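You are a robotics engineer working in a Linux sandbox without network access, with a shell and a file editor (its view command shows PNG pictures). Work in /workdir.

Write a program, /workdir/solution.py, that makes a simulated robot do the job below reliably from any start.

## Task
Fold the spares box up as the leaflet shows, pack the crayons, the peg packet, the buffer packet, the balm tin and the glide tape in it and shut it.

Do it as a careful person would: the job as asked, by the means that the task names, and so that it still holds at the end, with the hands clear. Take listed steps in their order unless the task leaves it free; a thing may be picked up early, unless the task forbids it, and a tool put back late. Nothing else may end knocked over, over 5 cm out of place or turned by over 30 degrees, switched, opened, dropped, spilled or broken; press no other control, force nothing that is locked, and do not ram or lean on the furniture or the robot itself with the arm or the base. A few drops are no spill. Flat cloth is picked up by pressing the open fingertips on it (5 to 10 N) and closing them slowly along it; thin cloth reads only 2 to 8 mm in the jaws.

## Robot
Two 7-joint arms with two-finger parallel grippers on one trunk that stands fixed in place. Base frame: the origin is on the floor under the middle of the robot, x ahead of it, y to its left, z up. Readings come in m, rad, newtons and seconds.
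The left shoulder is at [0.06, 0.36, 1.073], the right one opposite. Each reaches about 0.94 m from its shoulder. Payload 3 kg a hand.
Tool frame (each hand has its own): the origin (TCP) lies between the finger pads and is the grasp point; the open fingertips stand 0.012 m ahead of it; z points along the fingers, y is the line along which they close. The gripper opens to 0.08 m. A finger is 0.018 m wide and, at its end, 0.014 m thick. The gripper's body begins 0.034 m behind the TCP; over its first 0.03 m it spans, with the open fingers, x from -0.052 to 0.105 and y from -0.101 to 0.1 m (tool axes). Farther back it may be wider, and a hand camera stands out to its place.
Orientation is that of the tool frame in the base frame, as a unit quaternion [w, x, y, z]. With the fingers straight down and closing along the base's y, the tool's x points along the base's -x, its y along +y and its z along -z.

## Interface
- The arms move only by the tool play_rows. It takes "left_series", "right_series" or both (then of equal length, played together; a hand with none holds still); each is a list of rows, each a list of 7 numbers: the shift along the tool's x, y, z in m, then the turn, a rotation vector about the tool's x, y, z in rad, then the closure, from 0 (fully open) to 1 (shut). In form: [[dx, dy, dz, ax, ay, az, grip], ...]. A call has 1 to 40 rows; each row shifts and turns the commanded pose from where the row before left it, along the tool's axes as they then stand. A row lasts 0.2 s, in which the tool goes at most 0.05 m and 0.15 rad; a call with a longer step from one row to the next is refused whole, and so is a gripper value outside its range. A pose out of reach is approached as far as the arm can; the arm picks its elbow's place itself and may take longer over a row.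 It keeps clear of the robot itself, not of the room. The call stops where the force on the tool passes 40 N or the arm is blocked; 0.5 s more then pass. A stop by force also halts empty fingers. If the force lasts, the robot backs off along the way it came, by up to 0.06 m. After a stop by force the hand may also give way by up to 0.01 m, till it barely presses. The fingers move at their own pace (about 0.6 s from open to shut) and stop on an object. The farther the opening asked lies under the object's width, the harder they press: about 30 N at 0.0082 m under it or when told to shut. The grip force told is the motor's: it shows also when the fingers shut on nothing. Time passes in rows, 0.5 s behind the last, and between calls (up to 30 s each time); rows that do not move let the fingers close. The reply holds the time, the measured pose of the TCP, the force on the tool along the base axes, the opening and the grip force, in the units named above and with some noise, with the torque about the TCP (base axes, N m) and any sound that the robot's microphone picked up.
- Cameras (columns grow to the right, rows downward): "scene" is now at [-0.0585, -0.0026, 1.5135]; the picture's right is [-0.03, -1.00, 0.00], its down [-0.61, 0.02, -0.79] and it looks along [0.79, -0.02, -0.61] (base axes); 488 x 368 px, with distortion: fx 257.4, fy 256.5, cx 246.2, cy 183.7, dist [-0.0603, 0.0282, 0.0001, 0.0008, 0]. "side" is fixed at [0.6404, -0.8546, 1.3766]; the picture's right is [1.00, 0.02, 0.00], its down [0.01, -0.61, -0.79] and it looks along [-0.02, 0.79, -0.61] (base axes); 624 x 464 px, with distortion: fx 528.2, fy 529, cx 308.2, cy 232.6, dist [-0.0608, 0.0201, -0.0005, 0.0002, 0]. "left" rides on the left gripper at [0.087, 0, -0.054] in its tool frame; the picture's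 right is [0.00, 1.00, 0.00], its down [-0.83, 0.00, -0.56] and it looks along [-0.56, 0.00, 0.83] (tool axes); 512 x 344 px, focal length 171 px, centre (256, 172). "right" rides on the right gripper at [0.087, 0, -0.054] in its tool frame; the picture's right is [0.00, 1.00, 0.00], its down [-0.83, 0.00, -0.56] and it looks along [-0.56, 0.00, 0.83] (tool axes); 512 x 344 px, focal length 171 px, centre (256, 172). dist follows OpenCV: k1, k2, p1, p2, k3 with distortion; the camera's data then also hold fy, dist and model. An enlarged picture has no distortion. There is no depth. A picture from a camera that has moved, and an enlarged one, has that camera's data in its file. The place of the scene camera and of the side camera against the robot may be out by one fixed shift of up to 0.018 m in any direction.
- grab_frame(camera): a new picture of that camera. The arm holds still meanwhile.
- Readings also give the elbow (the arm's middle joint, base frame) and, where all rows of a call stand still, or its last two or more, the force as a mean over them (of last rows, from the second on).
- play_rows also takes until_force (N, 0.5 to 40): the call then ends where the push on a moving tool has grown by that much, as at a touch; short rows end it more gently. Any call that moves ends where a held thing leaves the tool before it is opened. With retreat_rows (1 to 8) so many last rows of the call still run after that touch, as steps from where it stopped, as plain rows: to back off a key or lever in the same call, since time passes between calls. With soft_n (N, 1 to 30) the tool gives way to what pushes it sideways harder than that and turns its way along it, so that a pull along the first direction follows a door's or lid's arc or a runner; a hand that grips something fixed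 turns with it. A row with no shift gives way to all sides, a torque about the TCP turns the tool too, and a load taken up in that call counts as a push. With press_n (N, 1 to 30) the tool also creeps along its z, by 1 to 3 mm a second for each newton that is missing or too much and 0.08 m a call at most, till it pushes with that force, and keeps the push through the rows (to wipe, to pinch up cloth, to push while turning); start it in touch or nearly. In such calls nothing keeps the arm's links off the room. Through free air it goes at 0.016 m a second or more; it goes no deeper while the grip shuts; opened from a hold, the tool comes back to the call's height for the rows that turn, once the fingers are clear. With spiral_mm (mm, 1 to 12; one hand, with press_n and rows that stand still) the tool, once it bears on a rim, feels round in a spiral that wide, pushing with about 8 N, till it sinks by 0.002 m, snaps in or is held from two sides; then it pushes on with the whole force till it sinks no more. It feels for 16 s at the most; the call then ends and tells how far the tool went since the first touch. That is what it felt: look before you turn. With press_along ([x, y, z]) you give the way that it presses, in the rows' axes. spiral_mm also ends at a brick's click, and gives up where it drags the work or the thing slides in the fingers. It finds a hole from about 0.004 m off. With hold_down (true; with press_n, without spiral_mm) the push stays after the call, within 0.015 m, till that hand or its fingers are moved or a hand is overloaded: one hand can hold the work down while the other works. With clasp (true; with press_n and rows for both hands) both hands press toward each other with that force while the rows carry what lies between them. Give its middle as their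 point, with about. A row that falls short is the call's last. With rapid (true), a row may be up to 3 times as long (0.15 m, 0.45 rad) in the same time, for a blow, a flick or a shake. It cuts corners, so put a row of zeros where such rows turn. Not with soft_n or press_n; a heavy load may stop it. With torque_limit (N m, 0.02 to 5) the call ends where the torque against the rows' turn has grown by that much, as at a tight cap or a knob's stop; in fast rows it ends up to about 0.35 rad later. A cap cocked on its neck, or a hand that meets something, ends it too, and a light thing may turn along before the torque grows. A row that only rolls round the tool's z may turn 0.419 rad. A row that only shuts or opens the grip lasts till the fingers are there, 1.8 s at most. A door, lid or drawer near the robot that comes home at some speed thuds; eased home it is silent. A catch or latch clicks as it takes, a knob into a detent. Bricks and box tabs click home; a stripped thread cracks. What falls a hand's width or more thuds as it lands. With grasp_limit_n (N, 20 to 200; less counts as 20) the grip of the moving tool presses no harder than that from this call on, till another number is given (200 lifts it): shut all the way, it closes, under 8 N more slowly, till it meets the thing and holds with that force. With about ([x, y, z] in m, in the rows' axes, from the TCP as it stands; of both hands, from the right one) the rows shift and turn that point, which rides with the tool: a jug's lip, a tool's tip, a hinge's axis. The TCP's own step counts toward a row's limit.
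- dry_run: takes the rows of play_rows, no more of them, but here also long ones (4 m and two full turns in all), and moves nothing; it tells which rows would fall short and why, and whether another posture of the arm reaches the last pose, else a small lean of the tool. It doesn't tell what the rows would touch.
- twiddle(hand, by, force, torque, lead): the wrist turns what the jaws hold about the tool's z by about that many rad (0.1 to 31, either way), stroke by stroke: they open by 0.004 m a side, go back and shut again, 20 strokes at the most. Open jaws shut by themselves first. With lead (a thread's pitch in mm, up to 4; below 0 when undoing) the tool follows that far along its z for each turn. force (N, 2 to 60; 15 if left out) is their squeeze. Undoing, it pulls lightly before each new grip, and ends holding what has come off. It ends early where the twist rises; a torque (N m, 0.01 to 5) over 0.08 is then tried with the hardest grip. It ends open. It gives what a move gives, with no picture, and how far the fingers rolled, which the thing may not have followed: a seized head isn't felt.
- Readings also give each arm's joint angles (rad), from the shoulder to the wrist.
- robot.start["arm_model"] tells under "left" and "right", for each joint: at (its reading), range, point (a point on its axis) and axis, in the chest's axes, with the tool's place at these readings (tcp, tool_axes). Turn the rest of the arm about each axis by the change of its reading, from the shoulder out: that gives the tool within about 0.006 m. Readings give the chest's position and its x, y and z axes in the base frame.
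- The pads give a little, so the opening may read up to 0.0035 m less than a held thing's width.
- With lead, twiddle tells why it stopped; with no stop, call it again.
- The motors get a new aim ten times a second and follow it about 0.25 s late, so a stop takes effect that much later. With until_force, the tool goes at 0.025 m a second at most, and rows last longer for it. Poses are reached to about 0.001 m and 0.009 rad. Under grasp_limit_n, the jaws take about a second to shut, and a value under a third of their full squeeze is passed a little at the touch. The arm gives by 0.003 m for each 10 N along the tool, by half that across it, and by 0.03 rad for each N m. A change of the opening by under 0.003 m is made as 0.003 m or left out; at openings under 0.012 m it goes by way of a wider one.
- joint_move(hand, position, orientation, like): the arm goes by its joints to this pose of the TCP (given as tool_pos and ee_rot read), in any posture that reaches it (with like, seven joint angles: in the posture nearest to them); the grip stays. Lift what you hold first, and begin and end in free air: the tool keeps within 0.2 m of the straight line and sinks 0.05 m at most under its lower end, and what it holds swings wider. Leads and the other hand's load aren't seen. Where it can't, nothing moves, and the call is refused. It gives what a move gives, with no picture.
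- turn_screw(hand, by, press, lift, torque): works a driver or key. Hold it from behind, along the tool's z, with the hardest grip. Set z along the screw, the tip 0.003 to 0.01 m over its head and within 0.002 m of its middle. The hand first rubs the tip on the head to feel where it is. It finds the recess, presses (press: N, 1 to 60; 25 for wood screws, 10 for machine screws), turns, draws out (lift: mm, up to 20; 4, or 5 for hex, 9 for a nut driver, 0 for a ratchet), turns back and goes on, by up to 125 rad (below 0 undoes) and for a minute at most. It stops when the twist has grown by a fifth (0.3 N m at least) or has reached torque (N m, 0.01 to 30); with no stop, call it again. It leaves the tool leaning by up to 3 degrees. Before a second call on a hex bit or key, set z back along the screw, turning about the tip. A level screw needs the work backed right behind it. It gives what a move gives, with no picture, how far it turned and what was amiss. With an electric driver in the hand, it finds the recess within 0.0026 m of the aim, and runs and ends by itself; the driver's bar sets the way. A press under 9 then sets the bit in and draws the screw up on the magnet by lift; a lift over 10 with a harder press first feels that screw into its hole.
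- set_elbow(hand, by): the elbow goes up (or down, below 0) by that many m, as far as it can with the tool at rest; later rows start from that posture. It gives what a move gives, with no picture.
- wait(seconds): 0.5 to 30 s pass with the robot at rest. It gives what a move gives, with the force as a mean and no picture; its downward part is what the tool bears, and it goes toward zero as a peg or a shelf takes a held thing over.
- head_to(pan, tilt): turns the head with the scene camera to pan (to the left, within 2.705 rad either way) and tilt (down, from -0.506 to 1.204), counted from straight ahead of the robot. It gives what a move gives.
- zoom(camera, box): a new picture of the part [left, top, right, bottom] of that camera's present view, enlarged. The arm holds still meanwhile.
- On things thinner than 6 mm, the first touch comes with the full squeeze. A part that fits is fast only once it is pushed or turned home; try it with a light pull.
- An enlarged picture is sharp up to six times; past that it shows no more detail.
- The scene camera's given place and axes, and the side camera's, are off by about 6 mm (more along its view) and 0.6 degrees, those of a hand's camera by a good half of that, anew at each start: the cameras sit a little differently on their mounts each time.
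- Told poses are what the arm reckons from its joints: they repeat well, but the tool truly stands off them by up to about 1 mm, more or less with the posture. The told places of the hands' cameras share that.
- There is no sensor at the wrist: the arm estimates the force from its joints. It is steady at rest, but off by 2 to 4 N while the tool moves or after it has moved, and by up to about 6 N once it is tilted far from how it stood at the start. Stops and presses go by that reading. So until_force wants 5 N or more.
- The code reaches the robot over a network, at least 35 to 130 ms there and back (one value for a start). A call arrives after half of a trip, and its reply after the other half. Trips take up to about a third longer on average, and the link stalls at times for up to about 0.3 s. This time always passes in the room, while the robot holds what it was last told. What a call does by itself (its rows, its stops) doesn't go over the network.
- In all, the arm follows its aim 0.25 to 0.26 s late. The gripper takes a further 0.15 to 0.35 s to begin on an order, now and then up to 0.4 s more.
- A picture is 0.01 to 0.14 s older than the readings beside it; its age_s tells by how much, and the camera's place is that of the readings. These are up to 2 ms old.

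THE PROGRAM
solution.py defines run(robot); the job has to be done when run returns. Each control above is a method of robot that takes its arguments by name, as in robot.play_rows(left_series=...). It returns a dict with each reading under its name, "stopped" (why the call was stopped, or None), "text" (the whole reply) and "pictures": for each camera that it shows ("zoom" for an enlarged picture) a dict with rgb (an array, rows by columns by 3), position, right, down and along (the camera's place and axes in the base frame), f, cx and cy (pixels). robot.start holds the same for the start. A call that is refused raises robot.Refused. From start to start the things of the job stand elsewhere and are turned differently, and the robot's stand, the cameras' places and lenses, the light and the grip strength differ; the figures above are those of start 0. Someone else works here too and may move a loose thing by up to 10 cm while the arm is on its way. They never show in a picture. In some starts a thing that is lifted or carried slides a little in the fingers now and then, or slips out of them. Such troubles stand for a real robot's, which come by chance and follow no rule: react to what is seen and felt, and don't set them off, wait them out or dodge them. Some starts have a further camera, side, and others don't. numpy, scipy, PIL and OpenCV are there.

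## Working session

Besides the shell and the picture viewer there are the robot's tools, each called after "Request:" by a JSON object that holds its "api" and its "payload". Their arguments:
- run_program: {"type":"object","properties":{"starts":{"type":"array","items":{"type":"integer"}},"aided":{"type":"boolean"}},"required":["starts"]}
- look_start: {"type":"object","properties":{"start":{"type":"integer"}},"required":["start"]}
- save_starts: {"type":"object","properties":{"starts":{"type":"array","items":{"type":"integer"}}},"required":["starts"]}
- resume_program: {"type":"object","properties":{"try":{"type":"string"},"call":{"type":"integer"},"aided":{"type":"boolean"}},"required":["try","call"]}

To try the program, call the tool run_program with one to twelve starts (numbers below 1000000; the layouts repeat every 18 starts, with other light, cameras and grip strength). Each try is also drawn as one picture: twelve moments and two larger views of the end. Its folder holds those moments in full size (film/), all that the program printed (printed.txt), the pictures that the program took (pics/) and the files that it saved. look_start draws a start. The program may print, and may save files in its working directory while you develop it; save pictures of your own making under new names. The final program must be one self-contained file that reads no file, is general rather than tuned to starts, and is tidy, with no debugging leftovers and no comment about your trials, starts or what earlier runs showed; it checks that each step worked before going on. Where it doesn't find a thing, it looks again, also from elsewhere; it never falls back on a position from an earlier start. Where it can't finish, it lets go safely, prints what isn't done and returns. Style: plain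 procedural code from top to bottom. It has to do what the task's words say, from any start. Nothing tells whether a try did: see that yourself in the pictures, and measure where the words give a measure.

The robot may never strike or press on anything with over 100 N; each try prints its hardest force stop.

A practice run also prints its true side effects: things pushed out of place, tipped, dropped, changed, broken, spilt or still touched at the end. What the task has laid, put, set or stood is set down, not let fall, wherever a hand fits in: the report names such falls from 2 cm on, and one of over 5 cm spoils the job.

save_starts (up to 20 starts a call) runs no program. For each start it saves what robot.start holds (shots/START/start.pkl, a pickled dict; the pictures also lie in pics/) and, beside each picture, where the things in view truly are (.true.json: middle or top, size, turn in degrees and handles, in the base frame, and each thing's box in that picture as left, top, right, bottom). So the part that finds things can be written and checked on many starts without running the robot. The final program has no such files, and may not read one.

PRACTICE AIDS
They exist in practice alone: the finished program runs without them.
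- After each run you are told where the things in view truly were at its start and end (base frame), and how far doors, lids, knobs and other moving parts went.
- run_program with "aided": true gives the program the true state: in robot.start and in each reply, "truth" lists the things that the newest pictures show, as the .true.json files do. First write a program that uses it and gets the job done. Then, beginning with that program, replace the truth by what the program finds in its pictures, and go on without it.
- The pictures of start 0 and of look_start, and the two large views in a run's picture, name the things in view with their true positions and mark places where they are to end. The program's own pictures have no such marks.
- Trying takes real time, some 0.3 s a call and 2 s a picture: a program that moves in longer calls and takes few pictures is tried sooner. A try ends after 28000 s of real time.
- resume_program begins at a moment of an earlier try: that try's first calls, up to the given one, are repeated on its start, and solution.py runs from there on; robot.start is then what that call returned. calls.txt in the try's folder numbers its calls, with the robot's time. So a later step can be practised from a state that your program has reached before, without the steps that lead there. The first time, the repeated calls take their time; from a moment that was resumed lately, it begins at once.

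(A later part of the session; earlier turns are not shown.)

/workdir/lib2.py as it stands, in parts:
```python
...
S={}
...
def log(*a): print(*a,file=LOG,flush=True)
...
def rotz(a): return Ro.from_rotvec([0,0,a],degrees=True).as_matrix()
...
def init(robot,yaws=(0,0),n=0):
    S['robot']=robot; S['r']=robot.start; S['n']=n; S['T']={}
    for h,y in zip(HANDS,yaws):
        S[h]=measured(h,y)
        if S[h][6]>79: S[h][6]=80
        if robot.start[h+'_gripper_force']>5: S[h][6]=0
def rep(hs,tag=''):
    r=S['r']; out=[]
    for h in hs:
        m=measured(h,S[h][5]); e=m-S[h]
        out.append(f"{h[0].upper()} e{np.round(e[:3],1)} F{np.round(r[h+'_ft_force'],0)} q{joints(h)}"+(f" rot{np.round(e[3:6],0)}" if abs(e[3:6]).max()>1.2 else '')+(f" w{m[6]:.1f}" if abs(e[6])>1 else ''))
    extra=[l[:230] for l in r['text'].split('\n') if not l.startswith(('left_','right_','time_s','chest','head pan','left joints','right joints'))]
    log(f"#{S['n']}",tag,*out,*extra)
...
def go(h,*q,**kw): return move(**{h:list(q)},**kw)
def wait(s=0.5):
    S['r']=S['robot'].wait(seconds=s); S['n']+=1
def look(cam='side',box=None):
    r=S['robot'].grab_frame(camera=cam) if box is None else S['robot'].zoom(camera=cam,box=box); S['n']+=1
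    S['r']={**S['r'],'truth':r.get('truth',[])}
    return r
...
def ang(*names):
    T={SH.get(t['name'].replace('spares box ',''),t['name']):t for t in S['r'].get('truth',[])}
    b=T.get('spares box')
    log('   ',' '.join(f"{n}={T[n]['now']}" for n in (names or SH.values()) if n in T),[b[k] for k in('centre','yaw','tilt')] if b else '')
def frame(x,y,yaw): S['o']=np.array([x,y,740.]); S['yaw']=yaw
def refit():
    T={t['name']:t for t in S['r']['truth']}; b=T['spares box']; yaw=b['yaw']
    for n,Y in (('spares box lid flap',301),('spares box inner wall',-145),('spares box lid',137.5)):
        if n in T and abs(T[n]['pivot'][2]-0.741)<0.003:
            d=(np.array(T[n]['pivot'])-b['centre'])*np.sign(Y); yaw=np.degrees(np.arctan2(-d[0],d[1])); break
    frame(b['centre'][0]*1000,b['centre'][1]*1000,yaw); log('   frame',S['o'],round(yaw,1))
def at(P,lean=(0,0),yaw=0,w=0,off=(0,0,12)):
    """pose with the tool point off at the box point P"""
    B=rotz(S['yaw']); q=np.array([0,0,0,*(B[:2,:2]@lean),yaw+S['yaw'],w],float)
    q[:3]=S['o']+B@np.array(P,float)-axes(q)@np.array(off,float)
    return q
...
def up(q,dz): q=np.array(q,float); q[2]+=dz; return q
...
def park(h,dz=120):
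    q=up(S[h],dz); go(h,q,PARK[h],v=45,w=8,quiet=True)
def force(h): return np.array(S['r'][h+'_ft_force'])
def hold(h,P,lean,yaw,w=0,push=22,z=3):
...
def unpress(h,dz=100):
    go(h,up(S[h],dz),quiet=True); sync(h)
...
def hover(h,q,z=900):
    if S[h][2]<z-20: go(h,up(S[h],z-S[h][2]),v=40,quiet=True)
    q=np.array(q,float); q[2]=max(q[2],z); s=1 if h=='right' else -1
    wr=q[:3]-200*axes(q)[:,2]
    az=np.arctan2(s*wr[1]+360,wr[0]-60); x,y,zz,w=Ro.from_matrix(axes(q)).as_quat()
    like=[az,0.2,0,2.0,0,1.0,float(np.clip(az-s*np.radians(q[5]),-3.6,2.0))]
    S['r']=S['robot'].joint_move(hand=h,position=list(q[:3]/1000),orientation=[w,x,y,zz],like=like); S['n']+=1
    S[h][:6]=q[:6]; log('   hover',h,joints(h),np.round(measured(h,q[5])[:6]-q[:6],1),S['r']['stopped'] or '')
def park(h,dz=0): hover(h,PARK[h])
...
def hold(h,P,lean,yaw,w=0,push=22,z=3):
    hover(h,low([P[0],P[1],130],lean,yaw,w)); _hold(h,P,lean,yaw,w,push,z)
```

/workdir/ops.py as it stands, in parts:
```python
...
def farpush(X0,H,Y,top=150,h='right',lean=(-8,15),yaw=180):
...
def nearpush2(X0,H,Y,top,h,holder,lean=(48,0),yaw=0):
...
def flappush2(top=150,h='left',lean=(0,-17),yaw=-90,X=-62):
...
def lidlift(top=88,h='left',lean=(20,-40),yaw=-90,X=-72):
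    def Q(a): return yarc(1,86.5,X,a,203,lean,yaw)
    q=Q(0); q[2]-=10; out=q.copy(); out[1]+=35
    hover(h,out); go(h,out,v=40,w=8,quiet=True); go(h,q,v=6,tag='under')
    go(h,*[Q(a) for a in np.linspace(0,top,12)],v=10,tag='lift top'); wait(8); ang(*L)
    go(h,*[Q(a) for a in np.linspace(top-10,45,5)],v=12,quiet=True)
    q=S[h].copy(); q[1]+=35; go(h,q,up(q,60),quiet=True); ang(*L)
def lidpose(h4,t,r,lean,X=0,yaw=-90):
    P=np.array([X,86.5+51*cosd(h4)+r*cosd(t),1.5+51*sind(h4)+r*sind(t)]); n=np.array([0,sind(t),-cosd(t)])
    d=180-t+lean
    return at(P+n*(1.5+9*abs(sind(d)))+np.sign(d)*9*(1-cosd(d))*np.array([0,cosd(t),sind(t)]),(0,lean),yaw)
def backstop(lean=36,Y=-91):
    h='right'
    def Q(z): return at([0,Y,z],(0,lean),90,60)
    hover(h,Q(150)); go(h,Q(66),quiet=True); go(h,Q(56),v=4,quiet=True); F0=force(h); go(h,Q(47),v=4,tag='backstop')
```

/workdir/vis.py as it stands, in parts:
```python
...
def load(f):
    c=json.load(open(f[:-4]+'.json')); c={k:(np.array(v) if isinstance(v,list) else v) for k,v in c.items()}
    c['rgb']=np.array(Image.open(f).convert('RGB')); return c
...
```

View /workdir/w/a.png

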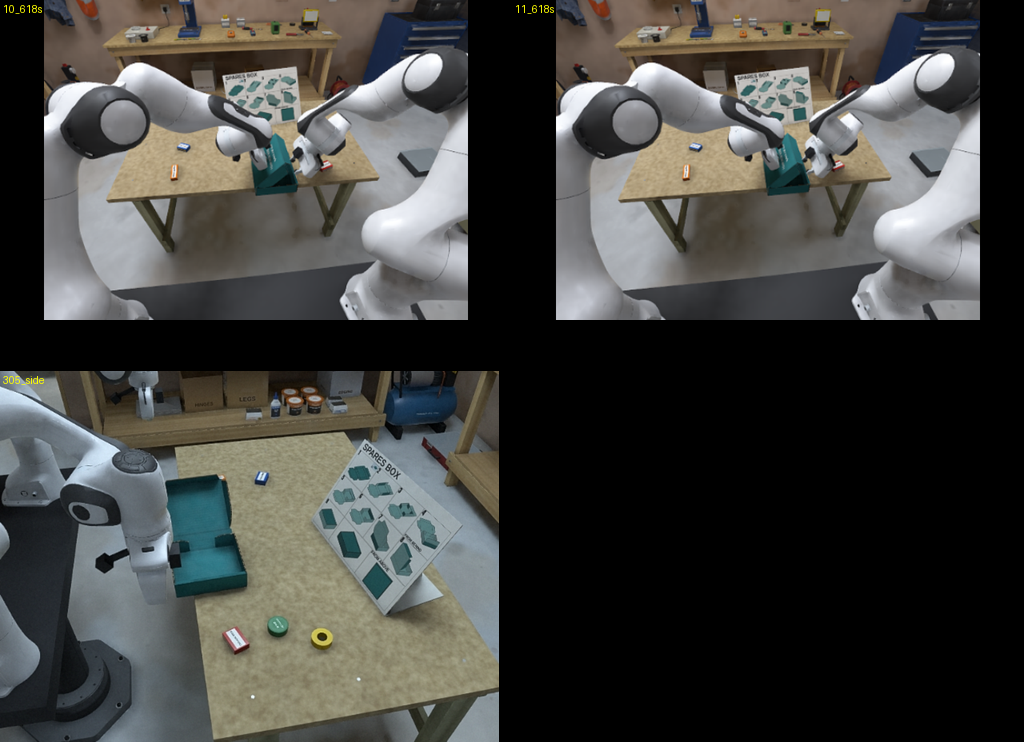

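```bash
cd /workdir; for r in 027 029 031 033 035 036 043 044 045; do echo "== $r"; sed -n '/^def run/,$p' runs/${r}_start2/solution.py; done
```

```text
== 027
def run(robot):
    init(robot); refit()
    drag(562,-125,0); refit()
    tiltop(); park('right',10); look('scene'); refit()
    hold('left',(-15,35),(15,0),0,70)
    farpush(96,52,-30)
    park('right'); park('left'); refit()
    hold('right',(25,-30),(8,0),180,70)
    nearpush(96,52,30)
    park('left',20); unpress('right',120); go('right',at([0,-120,150],(0,10),90),quiet=True); look('scene'); refit()
    hold('left',(0,250),(0,-20),-90,70)
    for s,e in ((1,-1),(-1,-1),(-1,1),(1,1)): ear(s,e,88)
    park('right'); unpress('left'); look('side'); refit()
    hold('left',(-10,40),(0,0),0,60)
    frontlift()
    unpress('left',100); refit()
    hold('left',(0,122),(0,-35),90,70)
    roll()
    park('right'); look('side',[150,150,450,370]); ang()
== 029
def run(robot):
    init(robot,(0,180),52); frame(586,-125,1.5)
    unpress('right',120); go('right',at([30,-150,150],(0,10),90),quiet=True); park('left',0); look('scene'); refit()
    hold('left',(0,200),(0,-15),-90,70)
    earp(1,-1,'right'); earp(-1,-1,'right')
    unpress('left'); refit()
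    hold('right',(0,-165),(0,15),90,70)
    earp(-1,1,'left'); earp(1,1,'left')
    park('left'); unpress('right'); park('right',0); look('side',[150,150,450,370]); refit(); ang()
== 031
def run(robot):
    init(robot,(0,90),119); frame(583.5,-124.5,1.0); log(S['left'],S['right'])
    h='left'; lean=(0,-10)
    go(h,low([0,87,130],lean,-90,80),low([0,87,60],lean,-90,80),v=30,quiet=True); look('left')
    for z in (52,48,44,40,37):
        go(h,low([0,87,z],lean,-90,80),v=3,tag=f'z{z}'); ang(*A)
        if force(h)[2]>18: break
    look('left')
    roll()
    park('right'); look('side',[150,150,450,370]); ang()
== 033
def run(robot):
    init(robot,(-90,0),145); frame(584,-126,1.0); log(S['left'],S['right']); rep(HANDS)
    h='right'; S[h][6]=10
    def Q(dz,w,dy=0): q=q0.copy(); q[2]+=dz; q[6]=w; q[1]+=dy; return q
    q0=S[h].copy()
    for dz,w,dy in ((-4,10,0),(-6,10,0),(-8,10,0),(-10,10,0),(-10,6,0),(-10,0,0)):
        go(h,Q(dz,w,dy),Q(dz,w,dy),Q(dz,w,dy),v=3,tag=f'{dz} {w}'); ang(*N); log(measured(h)[2]-752)
        if 'click' in S['r']['text']: break
    go(h,up(S[h],8)); go(h,wid(S[h],30),wid(S[h],30),wid(S[h],30)); ang(*N); look('right')
== 035
def run(robot):
    init(robot,(-90,0),151); frame(584,-128,1.0); log(S['left'],S['right']); rep(HANDS)
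    h='right'
    def Q(dz,w,dy=0): q=q0.copy(); q[2]=752+dz; q[6]=w; q[1]+=dy; return q
    q0=S[h].copy()
    for dz in (10,8,6,4,2,0,-2,-4):
        go(h,Q(dz,30),v=3,tag=f'{dz}'); ang(*N); log(round(measured(h)[2]-752,1))
        if 'click' in S['r']['text'] or force(h)[2]>32: break
    go(h,up(S[h],80)); ang(*N); look('right')
== 036
def run(robot):
    init(robot,(-90,0),158); frame(584,-128,1.0)
    park('left',100)
    hold('right',(-15,208),(15,0),0,70)
    farpush(92,42,255,130,'left',(-8,-15),-180)
    go('left',up(S['left'],60),quiet=True); unpress('right',130); park('right',0); refit()
    hold('left',(25,245),(8,0),-180,70)
    nearpush(92,42,215,130,'right',(48,10),0)
    unpress('left',130); go('left',at([0,330,170],(0,-10),-90),quiet=True); refit()
    hold('right',(0,175),(0,15),90,70)
    edgelift(301,-80,34,70)
    flappush()
    unpress('right',100); refit()
    hold('right',(0,-10),(0,0),90,70)
    edgelift(86.5,-84,205,88,dwell=8)
    unpress('right',130); park('right',0); park('left',0); look('side'); ang()
== 043
def run(robot):
    init(robot,(-180,0),177); frame(583.5,-129,1.0)
    hover('left',at([20,330,200],(0,0),-180))
    nearpush2(92,42,216,135,'right',('left',(20,262),(6,-10),-180,50),(46,12))
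    refit()
    hold('right',(0,182),(0,10),90,70)
    edgelift(301,-80,34,70)
    flappush(lean=(0,-15))
    unpress('right',100); refit()
    hold('right',(0,-10),(0,0),90,70)
    edgelift(86.5,-84,205,88,dwell=8)
    unpress('right',130); park('right',0); park('left',0); look('side'); ang()
== 044
def run(robot):
    init(robot,(-90,0),195); frame(583,-128,1.1)
    park('left')
    hold('right',(0,182),(0,10),90,70)
    edgelift(301,-80,34,70)
    flappush(lean=(0,-15))
    park('left'); unpress('right',100); refit()
    hold('right',(0,-10),(0,0),90,70)
    edgelift(86.5,-84,205,88,dwell=8)
    park('left'); unpress('right',130); park('right'); look('side'); ang()
== 045
def run(robot):
    init(robot,(0,90),202); frame(583,-128,1.1)
    unpress('right',20)
    _hold('right',(0,130),(0,0),90,70,push=14); q=S['right'].copy(); q[0]-=18; q[5]+=1; go('right',q,v=4); unpress('right',30); refit()
    hold('right',(8,182),(0,10),90,56)
    flappush2()
    park('left'); unpress('right',100); refit()
    hold('right',(8,-10),(0,0),90,56)
    lidlift()
    park('left'); unpress('right',130); park('right'); look('side'); ang()
```

```bash
cd /workdir; python - <<'E'
import json,glob
for s in range(18):
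    T={}
    for f in glob.glob(f'shots/{s}/pics/*.true.json'):
        for t in json.load(open(f))['things']: T[t['name']]=t
    if s==0:
        for k,t in T.items(): print(k,{a:b for a,b in t.items() if a not in('name','box')})
    b=T['spares box']; print(s,b['centre'],b['yaw'],b.get('size'),[T[n].get('size') for n in('crayons','peg packet','buffer packet','balm tin','glide tape') if n in T])
E
```

```text
spares box {'centre': [0.691, -0.08, 0.741], 'size': [0.193, 0.173, 0.003], 'yaw': -2.0, 'tilt': 0, 'foot_top_z': [0.74, 0.743]}
crayons {'centre': [0.697, 0.306, 0.749], 'size': [0.085, 0.03, 0.018], 'yaw': -9.0, 'tilt': 0, 'foot_top_z': [0.74, 0.758]}
spares box inside {'top': [0.691, -0.079, 0.743], 'size': [0.166, 0.136], 'yaw': -2.0}
peg packet {'centre': [0.783, 0.339, 0.75], 'size': [0.055, 0.038, 0.02], 'yaw': -107.0, 'tilt': 0, 'foot_top_z': [0.74, 0.76]}
buffer packet {'centre': [0.624, -0.387, 0.749], 'size': [0.062, 0.042, 0.018], 'yaw': -107.0, 'tilt': 0, 'foot_top_z': [0.74, 0.758]}
balm tin {'centre': [0.729, -0.398, 0.75], 'size': [0.053, 0.053, 0.021], 'yaw': -85.0, 'tilt': 0, 'foot_top_z': [0.74, 0.761]}
glide tape {'centre': [0.924, -0.276, 0.749], 'size': [0.052, 0.052, 0.019], 'yaw': -65.0, 'tilt': 0, 'foot_top_z': [0.74, 0.759]}
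spares box left lid wing {'centre': [0.586, 0.145, 0.741], 'handles': [[0.571, 0.157, 0.741]], 'moves': 'turns', 'axis': [0.03, 1.0, 0.0], 'pivot': [0.605, 0.141, 0.741], 'now': 0.0, 'shut_open': [90.0, 0.0]}
spares box left back ear {'centre': [0.572, 0.035, 0.741], 'handles': [[0.583, 0.056, 0.741]], 'moves': 'turns', 'axis': [1.0, -0.03, 0.0], 'pivot': [0.571, 0.006, 0.741], 'now': 0.0, 'shut_open': [90.0, 0.0]}
spares box lid {'centre': [0.697, 0.139, 0.741], 'moves': 'turns', 'axis': [1.0, -0.03, 0.0], 'pivot': [0.695, 0.057, 0.741], 'now': 0.0, 'shut_open': [90.0, 0.0]}
spares box left front ear {'centre': [0.566, -0.189, 0.741], 'handles': [[0.576, -0.212, 0.741]], 'moves': 'turns', 'axis': [-1.0, 0.03, 0.0], 'pivot': [0.566, -0.16, 0.741], 'now': -0.0, 'shut_open': [90.0, 0.0]}
spares box lid flap {'centre': [0.7, 0.241, 0.741], 'handles': [[0.701, 0.255, 0.741]], 'moves': 'turns', 'axis': [1.0, -0.03, 0.0], 'pivot': [0.7, 0.22, 0.741], 'now': 0.0, 'shut_open': [90.0, 0.0]}
spares box back wall {'centre': [0.694, 0.032, 0.741], 'moves': 'turns', 'axis': [1.0, -0.03, 0.0], 'pivot': [0.694, 0.006, 0.741], 'now': -0.0, 'shut_open': [90.0, 0.0]}
spares box left side {'centre': [0.569, -0.077, 0.741], 'moves': 'turns', 'axis': [0.03, 1.0, 0.0], 'pivot': [0.595, -0.078, 0.741], 'now': 0.0, 'shut_open': [90.0, 0.0]}
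spares box inner wall {'centre': [0.687, -0.25, 0.741], 'handles': [[0.686, -0.267, 0.741]], 'moves': 'turns', 'axis': [-1.0, 0.03, 0.0], 'pivot': [0.687, -0.225, 0.741], 'now': -0.0, 'shut_open': [90.0, 0.0]}
spares box wall top {'centre': [0.687, -0.221, 0.741], 'moves': 'turns', 'axis': [-1.0, 0.03, 0.0], 'pivot': [0.688, -0.218, 0.741], 'now': -0.0, 'shut_open': [90.0, 0.0]}
0 [0.691, -0.08, 0.741] -2.0 [0.193, 0.173, 0.003] [[0.085, 0.03, 0.018], [0.055, 0.038, 0.02], [0.062, 0.042, 0.018], [0.053, 0.053, 0.021], [0.052, 0.052, 0.019]]
1 [0.689, -0.085, 0.741] -9.0 [0.193, 0.173, 0.003] [[0.085, 0.03, 0.018], [0.055, 0.038, 0.02], [0.062, 0.042, 0.018], [0.053, 0.053, 0.021], [0.052, 0.052, 0.019]]
2 [0.697, -0.125, 0.741] 2.0 [0.193, 0.173, 0.003] [[0.085, 0.03, 0.018], [0.055, 0.038, 0.02], [0.062, 0.042, 0.018], [0.053, 0.053, 0.021], [0.052, 0.052, 0.019]]
3 [0.704, -0.096, 0.741] 10.0 [0.193, 0.173, 0.003] [[0.085, 0.03, 0.018], [0.055, 0.038, 0.02], [0.062, 0.042, 0.018], [0.053, 0.053, 0.021], [0.052, 0.052, 0.019]]
4 [0.715, -0.099, 0.741] 2.0 [0.193, 0.173, 0.003] [[0.085, 0.03, 0.018], [0.055, 0.038, 0.02], [0.062, 0.042, 0.018], [0.053, 0.053, 0.021], [0.052, 0.052, 0.019]]
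5 [0.726, -0.127, 0.741] 12.0 [0.193, 0.173, 0.003] [[0.085, 0.03, 0.018], [0.055, 0.038, 0.02], [0.062, 0.042, 0.018], [0.053, 0.053, 0.021], [0.052, 0.052, 0.019]]
6 [0.7, -0.055, 0.741] 5.0 [0.193, 0.173, 0.003] [[0.085, 0.03, 0.018], [0.055, 0.038, 0.02], [0.062, 0.042, 0.018], [0.053, 0.053, 0.021], [0.052, 0.052, 0.019]]
7 [0.701, -0.063, 0.741] -11.0 [0.193, 0.173, 0.003] [[0.085, 0.03, 0.018], [0.055, 0.038, 0.02], [0.062, 0.042, 0.018], [0.053, 0.053, 0.021], [0.052, 0.052, 0.019]]
8 [0.689, -0.125, 0.741] 0.0 [0.193, 0.173, 0.003] [[0.085, 0.03, 0.018], [0.055, 0.038, 0.02], [0.062, 0.042, 0.018], [0.053, 0.053, 0.021], [0.052, 0.052, 0.019]]
9 [0.683, -0.064, 0.741] 4.0 [0.193, 0.173, 0.003] [[0.085, 0.03, 0.018], [0.055, 0.038, 0.02], [0.062, 0.042, 0.018], [0.053, 0.053, 0.021], [0.052, 0.052, 0.019]]
10 [0.7, -0.141, 0.741] 13.0 [0.193, 0.173, 0.003] [[0.085, 0.03, 0.018], [0.055, 0.038, 0.02], [0.062, 0.042, 0.018], [0.053, 0.053, 0.021], [0.052, 0.052, 0.019]]
11 [0.668, -0.16, 0.741] -16.0 [0.193, 0.173, 0.003] [[0.085, 0.03, 0.018], [0.055, 0.038, 0.02], [0.062, 0.042, 0.018], [0.053, 0.053, 0.021], [0.052, 0.052, 0.019]]
12 [0.714, -0.144, 0.741] 10.0 [0.193, 0.173, 0.003] [[0.085, 0.03, 0.018], [0.055, 0.038, 0.02], [0.062, 0.042, 0.018], [0.053, 0.053, 0.021], [0.052, 0.052, 0.019]]
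13 [0.698, -0.117, 0.741] 11.0 [0.193, 0.173, 0.003] [[0.085, 0.03, 0.018], [0.055, 0.038, 0.02], [0.062, 0.042, 0.018], [0.053, 0.053, 0.021], [0.052, 0.052, 0.019]]
14 [0.675, -0.097, 0.741] -3.0 [0.193, 0.173, 0.003] [[0.085, 0.03, 0.018], [0.055, 0.038, 0.02], [0.062, 0.042, 0.018], [0.053, 0.053, 0.021], [0.052, 0.052, 0.019]]
15 [0.702, -0.056, 0.741] 8.0 [0.193, 0.173, 0.003] [[0.085, 0.03, 0.018], [0.055, 0.038, 0.02], [0.062, 0.042, 0.018], [0.053, 0.053, 0.021], [0.052, 0.052, 0.019]]
16 [0.674, -0.128, 0.741] -4.0 [0.193, 0.173, 0.003] [[0.085, 0.03, 0.018], [0.055, 0.038, 0.02], [0.062, 0.042, 0.018], [0.053, 0.053, 0.021], [0.052, 0.052, 0.019]]
17 [0.724, -0.138, 0.741] 12.0 [0.193, 0.173, 0.003] [[0.085, 0.03, 0.018], [0.055, 0.038, 0.02], [0.062, 0.042, 0.018], [0.053, 0.053, 0.021], [0.052, 0.052, 0.019]]
```

```bash
cd /workdir; cat lib2.py ops.py > solution.py; cat >> solution.py <<'E'
def run(robot):
    init(robot,(-90,0),158); frame(584,-128,1.0)
    park('left',100)
    hold('right',(-15,208),(15,0),0,70)
    farpush(92,42,255,158,'left',(-8,-15),-180)
    go('left',up(S['left'],60),quiet=True); unpress('right',130); park('right',0); look('scene'); refit()
    hover('left',at([20,330,200],(0,0),-180))
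    nearpush2(92,42,216,158,'right',('left',(24,262),(4,-10),-180,50),(46,12))
    park('left'); look('scene'); refit()
    hold('right',(0,130),(0,0),90,70,push=14); q=S['right'].copy(); q[0]-=18; q[5]+=1; go('right',q,v=4); unpress('right',30); refit()
    hold('right',(8,182),(0,10),90,56)
    flappush2(158)
    park('left'); unpress('right',100); refit()
    hold('right',(8,-10),(0,0),90,56)
    lidlift()
    park('left'); unpress('right',130); park('right'); look('side',[150,130,400,330]); ang()
E
```

```text
(no output)
```

Request:
{"api": "resume_program", "payload": {"try": "035_start2", "call": 158, "aided": true}}

```text
start 2: the program ran to its end; ended at 574 s after 92 calls; force stops 0; side effects: none; picture: runs/047_start2/film.png
truly, at the start (base frame, m): spares box middle [0.697, -0.125, 0.741], turned 2.0 degrees; crayons middle [0.639, 0.299, 0.749], turned 6.0 degrees; spares box inside top [0.697, -0.123, 0.743], turned 2.0 degrees; peg packet middle [0.811, 0.279, 0.75], turned -116.0 degrees; buffer packet middle [0.607, -0.393, 0.749], turned -69.0 degrees; balm tin middle [0.718, -0.372, 0.75], turned -72.0 degrees; glide tape middle [0.816, -0.428, 0.749], turned -102.0 degrees; spares box lid flap middle [0.688, 0.197, 0.741], turned to 0.0 degrees (shut 90.0, open 0.0); spares box lid middle [0.691, 0.094, 0.741], turned to 0.0 degrees (shut 90.0, open 0.0); spares box left lid wing middle [0.579, 0.094, 0.741], turned to 0.0 degrees (shut 90.0, open 0.0); spares box right lid wing middle [0.802, 0.101, 0.741], turned to 0.0 degrees (shut 90.0, open 0.0); spares box left front ear middle [0.578, -0.241, 0.741], turned to -0.0 degrees (shut 90.0, open 0.0); spares box back wall middle [0.694, -0.013, 0.741],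 turned to -0.0 degrees (shut 90.0, open 0.0); spares box left back ear middle [0.572, -0.017, 0.741], turned to 0.0 degrees (shut 90.0, open 0.0); spares box right back ear middle [0.816, -0.01, 0.741], turned to 0.0 degrees (shut 90.0, open 0.0); spares box inner wall middle [0.702, -0.294, 0.741], turned to -0.0 degrees (shut 90.0, open 0.0)
truly, at the end (base frame, m): spares box middle [0.57, -0.128, 0.741], turned 3.0 degrees; crayons middle [0.639, 0.299, 0.749], turned 6.0 degrees; spares box inside top [0.57, -0.127, 0.743], turned 3.0 degrees; peg packet middle [0.811, 0.279, 0.75], turned -116.0 degrees; buffer packet middle [0.607, -0.393, 0.749], turned -69.0 degrees; balm tin middle [0.718, -0.372, 0.75], turned -72.0 degrees; glide tape middle [0.816, -0.428, 0.749], turned -102.0 degrees; spares box lid flap middle [0.557, 0.121, 0.879], turned to 95.8 degrees (shut 90.0, open 0.0); spares box left front ear middle [0.507, -0.215, 0.768], turned to 89.6 degrees (shut 90.0, open 0.0); spares box wall top middle [0.574, -0.212, 0.793], turned to 80.4 degrees (shut 90.0, open 0.0); spares box left lid wing middle [0.47, 0.055, 0.835], turned to 94.0 degrees (shut 90.0, open 0.0); spares box front wall middle [0.575, -0.215, 0.767], turned to 89.5 degrees (shut 90.0, open 0.0); spares box inner wall middle [0.574, -0.208, 0.769], turned to 98.6 degrees (shut 90.0, open 0.0); spares box lid middle [0.56, 0.068, 0.817], turned to -0.2 degrees (shut 90.0, open 0.0); spares box left side middle [0.473, -0.133, 0.767], turned to 88.8 degrees (shut 90.0, open 0.0); spares box right front ear middle [0.642, -0.208, 0.767], turned to 89.6 degrees (shut 90.0, open 0.0)
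truly, parts that move: spares box lid flap turns from 90 (shut) to 0 (open) degrees: 0 at the start, 0 to 159.7 on the way, 95.8 at the end; spares box lid turns from 90 (shut) to 0 (open) degrees: 0 at the start, -0.2 to 10.9 on the way, -0.2 at the end; spares box left lid wing turns from 90 (shut) to 0 (open) degrees: 0 at the start, 0 to 157.5 on the way, 94 at the end; spares box right lid wing turns from 90 (shut) to 0 (open) degrees: 0 at the start, 0 to 159.1 on the way, 95 at the end; spares box left front ear turns from 90 (shut) to 0 (open) degrees: -0 at the start, -0 to 89.6 on the way, 89.6 at the end; spares box back wall turns from 90 (shut) to 0 (open) degrees: -0 at the start, -0 to 79.8 on the way, 34.7 at the end; spares box left back ear turns from 90 (shut) to 0 (open) degrees: 0 at the start, 0 to 87.5 on the way, 87.5 at the end; spares box right back ear turns from 90 (shut) to 0 (open) degrees: 0 at the start, 0 to 86.7 on the way, 86.7 at the end
```

```bash
cd /workdir; ./L 200 | grep -v hover
```

```text
runs/047_start2
#167 hold F0[0. 2. 4.] R e[ 2.8 2.1 12. ] F[-2. -1. 26.] q[ 42 45 -2 105 -26 20 64]
#170 far 40 L e[4.4 2.9 3.2] F[11. 5. 4.] q[ -16 62 40 85 -25 48 -153]
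 sF=89.5 wF=37.1 [[0.585, -0.127, 0.742], 1.0, 0]
#174 far top L e[0.9 1.5 0.8] F[3. 4. 4.] q[ -19 55 41 101 -26 40 -148]
 sF=89.5 wF=159.1 eFb=83.3 [[0.585, -0.127, 0.742], 1.0, 0]
 sF=89.5 wF=95.0 eFb=83.3 [[0.585, -0.127, 0.742], 1.0, 0]
 frame [ 584. -128. 740.] 1.1
#191 hold F0[ 1. -0. 2.] L e[ 2.6 -1. 10.5] F[ 0. -2. 21.] q[ 23 36 1 121 23 16 -177]
#195 near top R e[-1.8 0.6 1.5] F[-3. 2. 9.] q[ 94 62 -43 122 10 -21 67]
 sN=88.8 wN=157.5 eNb=85.5 [[0.586, -0.127, 0.742], 1.0, 0]
 sN=88.8 wN=94.0 eNf=89.6 eNb=85.5 [[0.585, -0.125, 0.742], 2.0, 0]
 frame [ 585. -125. 740.] 1.9
#208 hold F0[0. 2. 4.] R e[2.6 1.6 8.2] F[ 0. 2. 18.] q[ 33 43 2 105 -2 31 -55]
#209 R e[5.3 0.4 8.1] F[ 6. 2. 14.] q[ 34 42 2 108 -3 30 -55]
 frame [ 572. -126. 740.] 2.9
#217 hold F0[1. 2. 1.] R e[ 3.7 2. 11.8] F[ 0. 3. 22.] q[ 39 45 -1 104 19 27 -71]
#220 flap 0 L e[-0.6 0.7 0.3] F[ 1. 2. -2.] q[ 9 30 11 139 61 12 -129]
 h4=-0.0 h5=0.0 flap=2.1 wN=94.0 wF=95.0 [[0.572, -0.126, 0.742], 3.0, 0]
#221 flap 30 L e[-0.9 2.1 -0. ] F[-1. 6. -3.] q[ 11 26 9 141 58 14 -124]
 h4=-0.0 h5=0.0 flap=26.4 wN=94.0 wF=95.0 [[0.572, -0.126, 0.742], 3.0, 0]
#225 flap top L e[-0.4 0.7 1.4] F[2. 2. 3.] q[ -9 31 31 142 11 5 -81]
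 h4=-0.0 h5=0.0 flap=159.7 wN=94.0 wF=95.0 [[0.572, -0.126, 0.742], 3.0, 0]
 h4=-0.0 h5=0.0 flap=95.5 wN=94.0 wF=95.0 [[0.572, -0.126, 0.742], 3.0, 0]
 frame [ 571. -127. 740.] 2.9
#238 hold F0[0. 4. 4.] R e[ 3.9 2.5 11.3] F[-1. 3. 25.] q[ 13 36 9 122 -14 22 -59] rot[1. 0. 0.]
#241 under L e[0.3 2.3 1.3] F[0. 2. 1.] q[ -46 67 47 151 -5 -33 -108]
#242 lift top L e[0. 2.4 2.2] F[0. 2. 1.] q[-27 29 70 144 20 -17 -79]
 h4=79.8 h5=10.1 flap=95.4 wN=94.0 [[0.571, -0.127, 0.741], 3.0, 0]
 flap=95.4 [[0.571, -0.127, 0.741], 3.0, 0]
 sN=88.8 eNf=89.6 eFf=89.6 h1=89.5 h2=80.4 h3=98.6 h5=-0.2 flap=95.8 wN=94.0 [[0.57, -0.128, 0.741], 3.0, 0]
```

```bash
cd /workdir; tail -3 runs/047_start2/calls.txt | cut -c1-150; cat lib2.py ops.py > solution.py; cat >> solution.py <<'E'
def run(robot):
    init(robot,(0,0),250); frame(570,-128,2.9)
    backstop(); h='left'
    q=lidpose(34,34,143,-50); out=q.copy(); out[1]+=35; out[2]-=5
    hover(h,out); go(h,out,v=30,quiet=True); go(h,q,v=8,tag='under'); ang(*L)
    go(h,*[lidpose(a,a+5,143,-50) for a in (45,55,65,75,85)],v=10,tag='90'); ang(*L)
    go(h,*[lidpose(87,t,143,-45) for a,t in enumerate((100,110,120,130,140))],v=10,tag='140'); wait(6); ang(*L)
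    go(h,*[lidpose(a,t,143,-45) for a,t in ((80,125),(70,110),(60,95),(50,80))],v=12,quiet=True)
    q=S[h].copy(); q[1]+=30; go(h,q,quiet=True); ang(*L)
    q=lidpose(45,80,95,-50); out=q.copy(); out[1]+=15
    go(h,out,q,v=10,tag='again'); ang(*L)
    for a,t,l in ((60,100,-50),(75,120,-45),(80,140,-35),(80,150,-28),(80,158,-25),(80,164,-22),(81,169,-22),(85,174,-22),(88,178,-22),(90,181,-22)):
        go(h,lidpose(a,t,95,l),v=6,tag=f'{a} {t}'); ang(*L)
    look('side',[150,130,400,330])
    wait(5); go(h,up(S[h],100)); ang(*L); unpress('right',100); wait(10); look('side',[150,130,400,330]); ang()
E
```

```text
248 572.0 s play_rows
249 574.1 s joint_move
250 574.3 s zoom
```

Request:
{"api": "resume_program", "payload": {"try": "047_start2", "call": 250, "aided": true}}

```text
start 2: the program crashed; ended at 625 s after 22 calls; force stops 1, the hardest at 43 N; side effects: spares box front is still touched; spares box roll is still touched; spares box lid is still touched; picture: runs/048_start2/film.png
truly, at the start (base frame, m): spares box middle [0.697, -0.125, 0.741], turned 2.0 degrees; crayons middle [0.639, 0.299, 0.749], turned 6.0 degrees; spares box inside top [0.697, -0.123, 0.743], turned 2.0 degrees; peg packet middle [0.811, 0.279, 0.75], turned -116.0 degrees; buffer packet middle [0.607, -0.393, 0.749], turned -69.0 degrees; balm tin middle [0.718, -0.372, 0.75], turned -72.0 degrees; glide tape middle [0.816, -0.428, 0.749], turned -102.0 degrees; spares box lid flap middle [0.688, 0.197, 0.741], turned to 0.0 degrees (shut 90.0, open 0.0); spares box lid middle [0.691, 0.094, 0.741], turned to 0.0 degrees (shut 90.0, open 0.0); spares box left lid wing middle [0.579, 0.094, 0.741], turned to 0.0 degrees (shut 90.0, open 0.0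); spares box right lid wing middle [0.802, 0.101, 0.741], turned to 0.0 degrees (shut 90.0, open 0.0); spares box left front ear middle [0.578, -0.241, 0.741], turned to -0.0 degrees (shut 90.0, open 0.0); spares box back wall middle [0.694, -0.013, 0.741], turned to -0.0 degrees (shut 90.0, open 0.0); spares box left back ear middle [0.572, -0.017, 0.741], turned to 0.0 degrees (shut 90.0, open 0.0); spares box right back ear middle [0.816, -0.01, 0.741], turned to 0.0 degrees (shut 90.0, open 0.0); spares box inner wall middle [0.702, -0.294, 0.741], turned to -0.0 degrees (shut 90.0, open 0.0)
truly, at the end (base frame, m): spares box middle [0.575, -0.131, 0.741], turned 2.0 degrees; crayons middle [0.639, 0.299, 0.749], turned 6.0 degrees; spares box inside top [0.575, -0.13, 0.743], turned 2.0 degrees; peg packet middle [0.811, 0.279, 0.75], turned -116.0 degrees; buffer packet middle [0.607, -0.393, 0.749], turned -69.0 degrees; balm tin middle [0.718, -0.372, 0.75], turned -72.0 degrees; glide tape middle [0.816, -0.428, 0.749], turned -102.0 degrees; spares box lid middle [0.575, -0.124, 0.814], turned to 74.2 degrees (shut 90.0, open 0.0); spares box wall top middle [0.578, -0.215, 0.793], turned to 80.5 degrees (shut 90.0, open 0.0); spares box lid flap middle [0.578, -0.206, 0.814], turned to 96.1 degrees (shut 90.0, open 0.0); spares box front wall middle [0.578, -0.218, 0.767], turned to 89.5 degrees (shut 90.0, open 0.0); spares box inner wall middle [0.578, -0.211, 0.769], turned to 98.6 degrees (shut 90.0, open 0.0); spares box left front ear middle [0.51, -0.217, 0.768], turned to 89.6 degrees (shut 90.0, open 0.0); spares box right front ear middle [0.645, -0.212, 0.767], turned to 89.6 degrees (shut 90.0, open 0.0); spares box left lid wing middle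 [0.484, -0.136, 0.796], turned to 94.0 degrees (shut 90.0, open 0.0); spares box right lid wing middle [0.665, -0.129, 0.796], turned to 95.0 degrees (shut 90.0, open 0.0)
truly, parts that move: spares box lid flap turns from 90 (shut) to 0 (open) degrees: 0 at the start, 0 to 159.8 on the way, 96.1 at the end; spares box lid turns from 90 (shut) to 0 (open) degrees: 0 at the start, -0.2 to 74.2 on the way, 74.2 at the end; spares box left lid wing turns from 90 (shut) to 0 (open) degrees: 0 at the start, 0 to 157.5 on the way, 94 at the end; spares box right lid wing turns from 90 (shut) to 0 (open) degrees: 0 at the start, 0 to 159.1 on the way, 95 at the end; spares box left front ear turns from 90 (shut) to 0 (open) degrees: -0 at the start, -0 to 90.7 on the way, 89.6 at the end; spares box back wall turns from 90 (shut) to 0 (open) degrees: -0 at the start, -0 to 79.9 on the way, 34.8 at the end; spares box left back ear turns from 90 (shut) to 0 (open) degrees: 0 at the start, 0 to 87.5 on the way, 87.5 at the end; spares box right back ear turns from 90 (shut) to 0 (open) degrees: 0 at the start, 0 to 86.7 on the way, 86.7 at the end
stopped
```

```bash
cd /workdir; ./L 200 | grep -v hover
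```

```text
runs/048_start2
#254 backstop R e[ 0.2 -0.6 3.1] F[ 0. 1. 14.] q[ -31 35 39 129 35 28 -123]
#257 under L e[0.2 0.2 0.8] F[1. 0. 1.] q[ -39 34 54 132 57 26 -131]
 h5=-0.2 flap=95.5 wN=94.0 wF=95.0 [[0.571, -0.127, 0.741], 3.0, 0]
#258 90 L e[-0.6 -0.7 0.3] F[1. 3. 1.] q[ -21 31 58 123 56 21 -111]
 h5=7.0 flap=95.5 wN=94.0 wF=95.0 [[0.571, -0.127, 0.742], 3.0, 1]
#259 140 L e[-0.2 0.3 -0.4] F[-2. 2. 2.] q[ 5 43 43 107 40 13 -93]
 h5=49.1 flap=95.5 wN=94.0 wF=95.0 [[0.571, -0.127, 0.743], 3.0, 1]
 h5=25.0 flap=95.5 wN=94.0 wF=95.0 [[0.571, -0.127, 0.741], 3.0, 0]
#263 again L e[-0.2 -0.3 -0.2] F[1. 2. 1.] q[ -26 38 57 126 57 18 -122]
 h5=25.2 flap=95.5 wN=94.0 wF=95.0 [[0.571, -0.127, 0.742], 3.0, 0]
#264 60 100 L e[ 0.2 -0.3 -0.5] F[0. 1. 2.] q[ -19 39 55 122 56 15 -117]
 h5=30.0 flap=95.5 wN=94.0 wF=95.0 [[0.571, -0.127, 0.742], 3.0, 0]
#265 75 120 L e[-0.3 -0.8 -0. ] F[0. 2. 2.] q[ -6 39 47 116 49 14 -105]
 h5=34.9 flap=95.5 wN=94.0 wF=95.0 [[0.571, -0.127, 0.742], 3.0, 0]
#266 80 140 L e[ 0.1 -0.3 0.1] F[-2. 3. 2.] q[ 14 37 29 111 36 17 -86]
 h5=47.1 flap=95.5 wN=94.0 wF=95.0 [[0.571, -0.127, 0.742], 3.0, 0]
#267 80 150 L e[-0.2 0.1 -0.2] F[-1. 2. 3.] q[ 24 38 19 107 28 21 -74]
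 h5=58.0 flap=95.5 wN=94.0 wF=95.0 [[0.571, -0.127, 0.742], 3.0, 0]
#268 80 158 L e[0.1 0. 0.5] F[0. 1. 3.] q[ 28 39 15 105 25 22 -70]
 h5=66.0 flap=95.5 wN=94.0 wF=95.0 [[0.571, -0.127, 0.741], 3.0, 0]
#269 80 164 L e[-0.1 -0. -0.1] F[-1. 0. 3.] q[ 32 40 12 103 21 24 -66]
 h5=73.0 flap=95.5 wN=94.0 wF=95.0 [[0.571, -0.127, 0.741], 3.0, 0]
#270 81 169 L e[0.4 1.9 5.3] F[-4. 6. 13.] q[ 32 41 12 103 21 23 -66]
 h5=74.2 flap=95.7 wN=94.0 wF=95.0 [[0.571, -0.127, 0.741], 3.0, 0]
#271 85 174 L e[ 2. 3.4 12.1] F[-7. 12. 24.] q[ 32 41 11 102 21 24 -65]
 h5=74.1 flap=97.0 wN=94.0 wF=95.0 [[0.573, -0.13, 0.741], 2.0, 0]
#272 88 178 L e[ 3.8 5.2 18.3] F[-1. 2. 3.] q[ 32 41 11 101 20 24 -65] stops so far: 1, the hardest at 43 N stopped in row 2 (l hand): the force on the tool passed its limit at 43 N (the readings are 
```

```bash
cd /workdir; cat >> ops.py <<'E'
def h4():
    T={t['name']:t for t in S['r'].get('truth',[])}
    if 'spares box lid' in T:
        p=rotz(-S['yaw'])@(np.array(T['spares box lid']['pivot'])-T['spares box']['centre'])*1000 if 'spares box' in T else None
        if p is not None: log('      h4~',round(np.degrees(np.arctan2(p[2],p[1]-86.5))))
E
cat lib2.py ops.py > solution.py; cat >> solution.py <<'E'
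def run(robot):
    init(robot,(-90,90),268); frame(571,-127.5,2.9); h='left'; S['right'][2]-=3
    log(lidpose(80,158,95,-25),S[h])
    for a,t,l in ((72,158,-25),(64,158,-25),(56,158,-25),(56,164,-22),(56,170,-22),(62,171,-22),(70,172,-22),(76,175,-22),(80,178,-22),(80,181,-22)):
        go(h,lidpose(a,t,95,l),v=4,tag=f'{a} {t}'); ang(*L); h4()
        if np.linalg.norm(force(h))>22: break
    look('side',[150,130,400,330])
    wait(5); go(h,up(S[h],100)); ang(*L); unpress('right',100); wait(10); look('side',[150,130,400,330]); ang()
E
```

```text
(no output)
```

Request:
{"api": "resume_program", "payload": {"try": "048_start2", "call": 268, "aided": true}}

```text
start 2: the program ran to its end; ended at 651 s after 16 calls; force stops 0; side effects: spares box lid is still touched; picture: runs/049_start2/film.png
truly, at the start (base frame, m): spares box middle [0.697, -0.125, 0.741], turned 2.0 degrees; crayons middle [0.639, 0.299, 0.749], turned 6.0 degrees; spares box inside top [0.697, -0.123, 0.743], turned 2.0 degrees; peg packet middle [0.811, 0.279, 0.75], turned -116.0 degrees; buffer packet middle [0.607, -0.393, 0.749], turned -69.0 degrees; balm tin middle [0.718, -0.372, 0.75], turned -72.0 degrees; glide tape middle [0.816, -0.428, 0.749], turned -102.0 degrees; spares box lid flap middle [0.688, 0.197, 0.741], turned to 0.0 degrees (shut 90.0, open 0.0); spares box lid middle [0.691, 0.094, 0.741], turned to 0.0 degrees (shut 90.0, open 0.0); spares box left lid wing middle [0.579, 0.094, 0.741], turned to 0.0 degrees (shut 90.0, open 0.0); spares box right lid wing middle [0.802, 0.101, 0.741], turned to 0.0 degrees (shut 90.0, open 0.0); spares box left front ear middle [0.578, -0.241, 0.741], turned to -0.0 degrees (shut 90.0,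 open 0.0); spares box back wall middle [0.694, -0.013, 0.741], turned to -0.0 degrees (shut 90.0, open 0.0); spares box left back ear middle [0.572, -0.017, 0.741], turned to 0.0 degrees (shut 90.0, open 0.0); spares box right back ear middle [0.816, -0.01, 0.741], turned to 0.0 degrees (shut 90.0, open 0.0); spares box inner wall middle [0.702, -0.294, 0.741], turned to -0.0 degrees (shut 90.0, open 0.0)
truly, at the end (base frame, m): spares box middle [0.571, -0.128, 0.741], turned 3.0 degrees; crayons middle [0.639, 0.299, 0.749], turned 6.0 degrees; spares box inside top [0.571, -0.126, 0.743], turned 3.0 degrees; peg packet middle [0.811, 0.279, 0.75], turned -116.0 degrees; buffer packet middle [0.607, -0.393, 0.749], turned -69.0 degrees; balm tin middle [0.718, -0.372, 0.75], turned -72.0 degrees; glide tape middle [0.816, -0.428, 0.749], turned -102.0 degrees; spares box lid flap middle [0.573, -0.16, 0.889], turned to 95.3 degrees (shut 90.0, open 0.0); spares box lid middle [0.569, -0.089, 0.849], turned to 57.5 degrees (shut 90.0, open 0.0); spares box wall top middle [0.576, -0.211, 0.793], turned to 80.4 degrees (shut 90.0, open 0.0); spares box left lid wing middle [0.479, -0.11, 0.837], turned to 93.6 degrees (shut 90.0, open 0.0); spares box right lid wing middle [0.66, -0.1, 0.837], turned to 94.8 degrees (shut 90.0, open 0.0); spares box inner wall middle [0.575, -0.207, 0.769], turned to 98.7 degrees (shut 90.0, open 0.0); spares box front wall middle [0.576, -0.214, 0.767], turned to 89.5 degrees (shut 90.0, open 0.0); spares box back wall middle [0.566, -0.036, 0.767], turned to 77.9 degrees (shut 90.0, open 0.0); spares box left side middle [0.475, -0.133, 0.767], turned to 89.5 degrees (shut 90.0, open 0.0)
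truly, parts that move: spares box lid flap turns from 90 (shut) to 0 (open) degrees: 0 at the start, 0 to 95.5 on the way, 95.3 at the end; spares box lid turns from 90 (shut) to 0 (open) degrees: 0 at the start, -0.2 to 91.9 on the way, 57.5 at the end; spares box left lid wing turns from 90 (shut) to 0 (open) degrees: 0 at the start, 0 to 94 on the way, 93.6 at the end; spares box right lid wing turns from 90 (shut) to 0 (open) degrees: 0 at the start, 0 to 95 on the way, 94.8 at the end; spares box left front ear turns from 90 (shut) to 0 (open) degrees: -0 at the start, -0 to -0 on the way, -0 at the end; spares box back wall turns from 90 (shut) to 0 (open) degrees: -0 at the start, -0 to 90.5 on the way, 77.9 at the end; spares box left back ear turns from 90 (shut) to 0 (open) degrees: 0 at the start, 0 to 91.4 on the way, 90.8 at the end; spares box right back ear turns from 90 (shut) to 0 (open) degrees: 0 at the start, 0 to 89.5 on the way, 89.5 at the end
```

```bash
cd /workdir; ./L 200 | grep -v hover
```

```text
runs/049_start2
[ 570.337 -114.422 840.011 1.265 -24.968 -87.1 0. ] [ 569.2 -115. 840.5 1.472 -25.125 -87.011 0. ]
#269 72 158 L e[ 0.2 0.3 -0.5] F[-0. -1. 2.] q[ 27 39 16 106 25 22 -71]
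 h4=89.5 h5=66.9 flap=95.5 wN=94.0 wF=95.0 [[0.571, -0.127, 0.741], 3.0, 0]
 h4~ 89
#270 64 158 L e[ 0. -0.8 0.1] F[ 1. -1. 4.] q[ 26 39 16 107 25 21 -72]
 h4=86.6 h5=69.9 flap=95.5 wN=94.0 wF=95.0 [[0.571, -0.127, 0.741], 3.0, 0]
 h4~ 87
#271 56 158 L e[-0. 0.2 -0.4] F[-0. -2. 4.] q[ 25 39 17 107 25 21 -73]
 h4=85.2 h5=72.7 flap=95.5 wN=93.8 wF=95.0 [[0.571, -0.127, 0.741], 3.0, 0]
 h4~ 85
#272 56 164 L e[-0.3 -0.3 -0.3] F[1. 1. 2.] q[ 29 39 13 106 22 22 -69]
 h4=87.2 h5=79.1 flap=95.5 wN=93.8 wF=94.9 [[0.571, -0.127, 0.741], 3.0, 0]
 h4~ 87
#273 56 170 L e[ 0.2 -0.8 -0.4] F[ 1. -1. 3.] q[ 29 41 13 105 22 22 -69]
 h4=88.8 h5=86.2 flap=95.5 wN=93.8 wF=94.9 [[0.571, -0.127, 0.741], 3.0, 0]
 h4~ 89
#274 62 171 L e[ 0.2 -0.2 -1.2] F[1. 2. 1.] q[ 30 41 13 104 22 22 -68]
 h4=90.5 h5=84.4 flap=95.5 wN=93.8 wF=94.9 [[0.571, -0.127, 0.741], 3.0, 0]
 h4~ 90
#275 70 172 L e[ 0.1 -0.4 -0.2] F[2. 2. 1.] q[ 31 41 12 103 21 23 -67]
 h4=90.5 h5=82.9 flap=95.5 wN=93.8 wF=94.9 [[0.571, -0.127, 0.741], 3.0, 0]
 h4~ 90
#276 76 175 L e[ 0.5 0.2 -0.7] F[0. 3. 3.] q[ 31 42 12 102 21 23 -67]
 h4=90.5 h5=85.9 flap=95.4 wN=93.8 wF=94.9 [[0.571, -0.127, 0.741], 3.0, 0]
 h4~ 90
#277 80 178 L e[-0.2 -0.2 -0.3] F[0. 3. 3.] q[ 32 43 12 101 21 22 -66]
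 h4=90.5 h5=88.9 flap=95.4 wN=93.8 wF=94.9 [[0.571, -0.127, 0.741], 3.0, 0]
 h4~ 90
#278 80 181 L e[-0.3 -0.2 -0.2] F[-0. 1. 5.] q[ 31 44 12 101 21 22 -66]
 h4=90.5 h5=91.9 flap=95.4 wN=93.8 wF=94.9 [[0.571, -0.127, 0.741], 3.0, 0]
 h4~ 90
#281 L e[-0. -0.3 -0.7] F[1. 1. 0.] q[ 33 32 10 103 21 31 -63]
 h5=57.5 flap=95.3 wN=93.7 wF=94.9 [[0.571, -0.127, 0.741], 3.0, 0]
 sN=89.5 h1=89.5 h2=80.4 h3=98.7 h4=77.9 h5=57.5 flap=95.3 wN=93.6 wF=94.8 [[0.571, -0.128, 0.741], 3.0, 0]
```

```bash
cd /workdir; cat lib2.py ops.py > solution.py; cat >> solution.py <<'E'
def run(robot):
    init(robot,(-90,90),278); frame(571,-127.5,2.9); h='left'; S['right'][2]-=3
    unpress('right',100); park('right')
    look('side',[150,180,300,330])
    for k in range(8):
        go(h,up(S[h],-1.5),v=4,tag=f'{k}'); ang(*L,'h3')
        if np.linalg.norm(force(h))>26: break
    wait(5); rep([h])
    look('side',[150,180,300,330]); look('left')
    for k in range(5):
        go(h,up(S[h],5),v=4,tag=f'{k}'); ang(*L,'h3')
E
```

```text
(no output)
```

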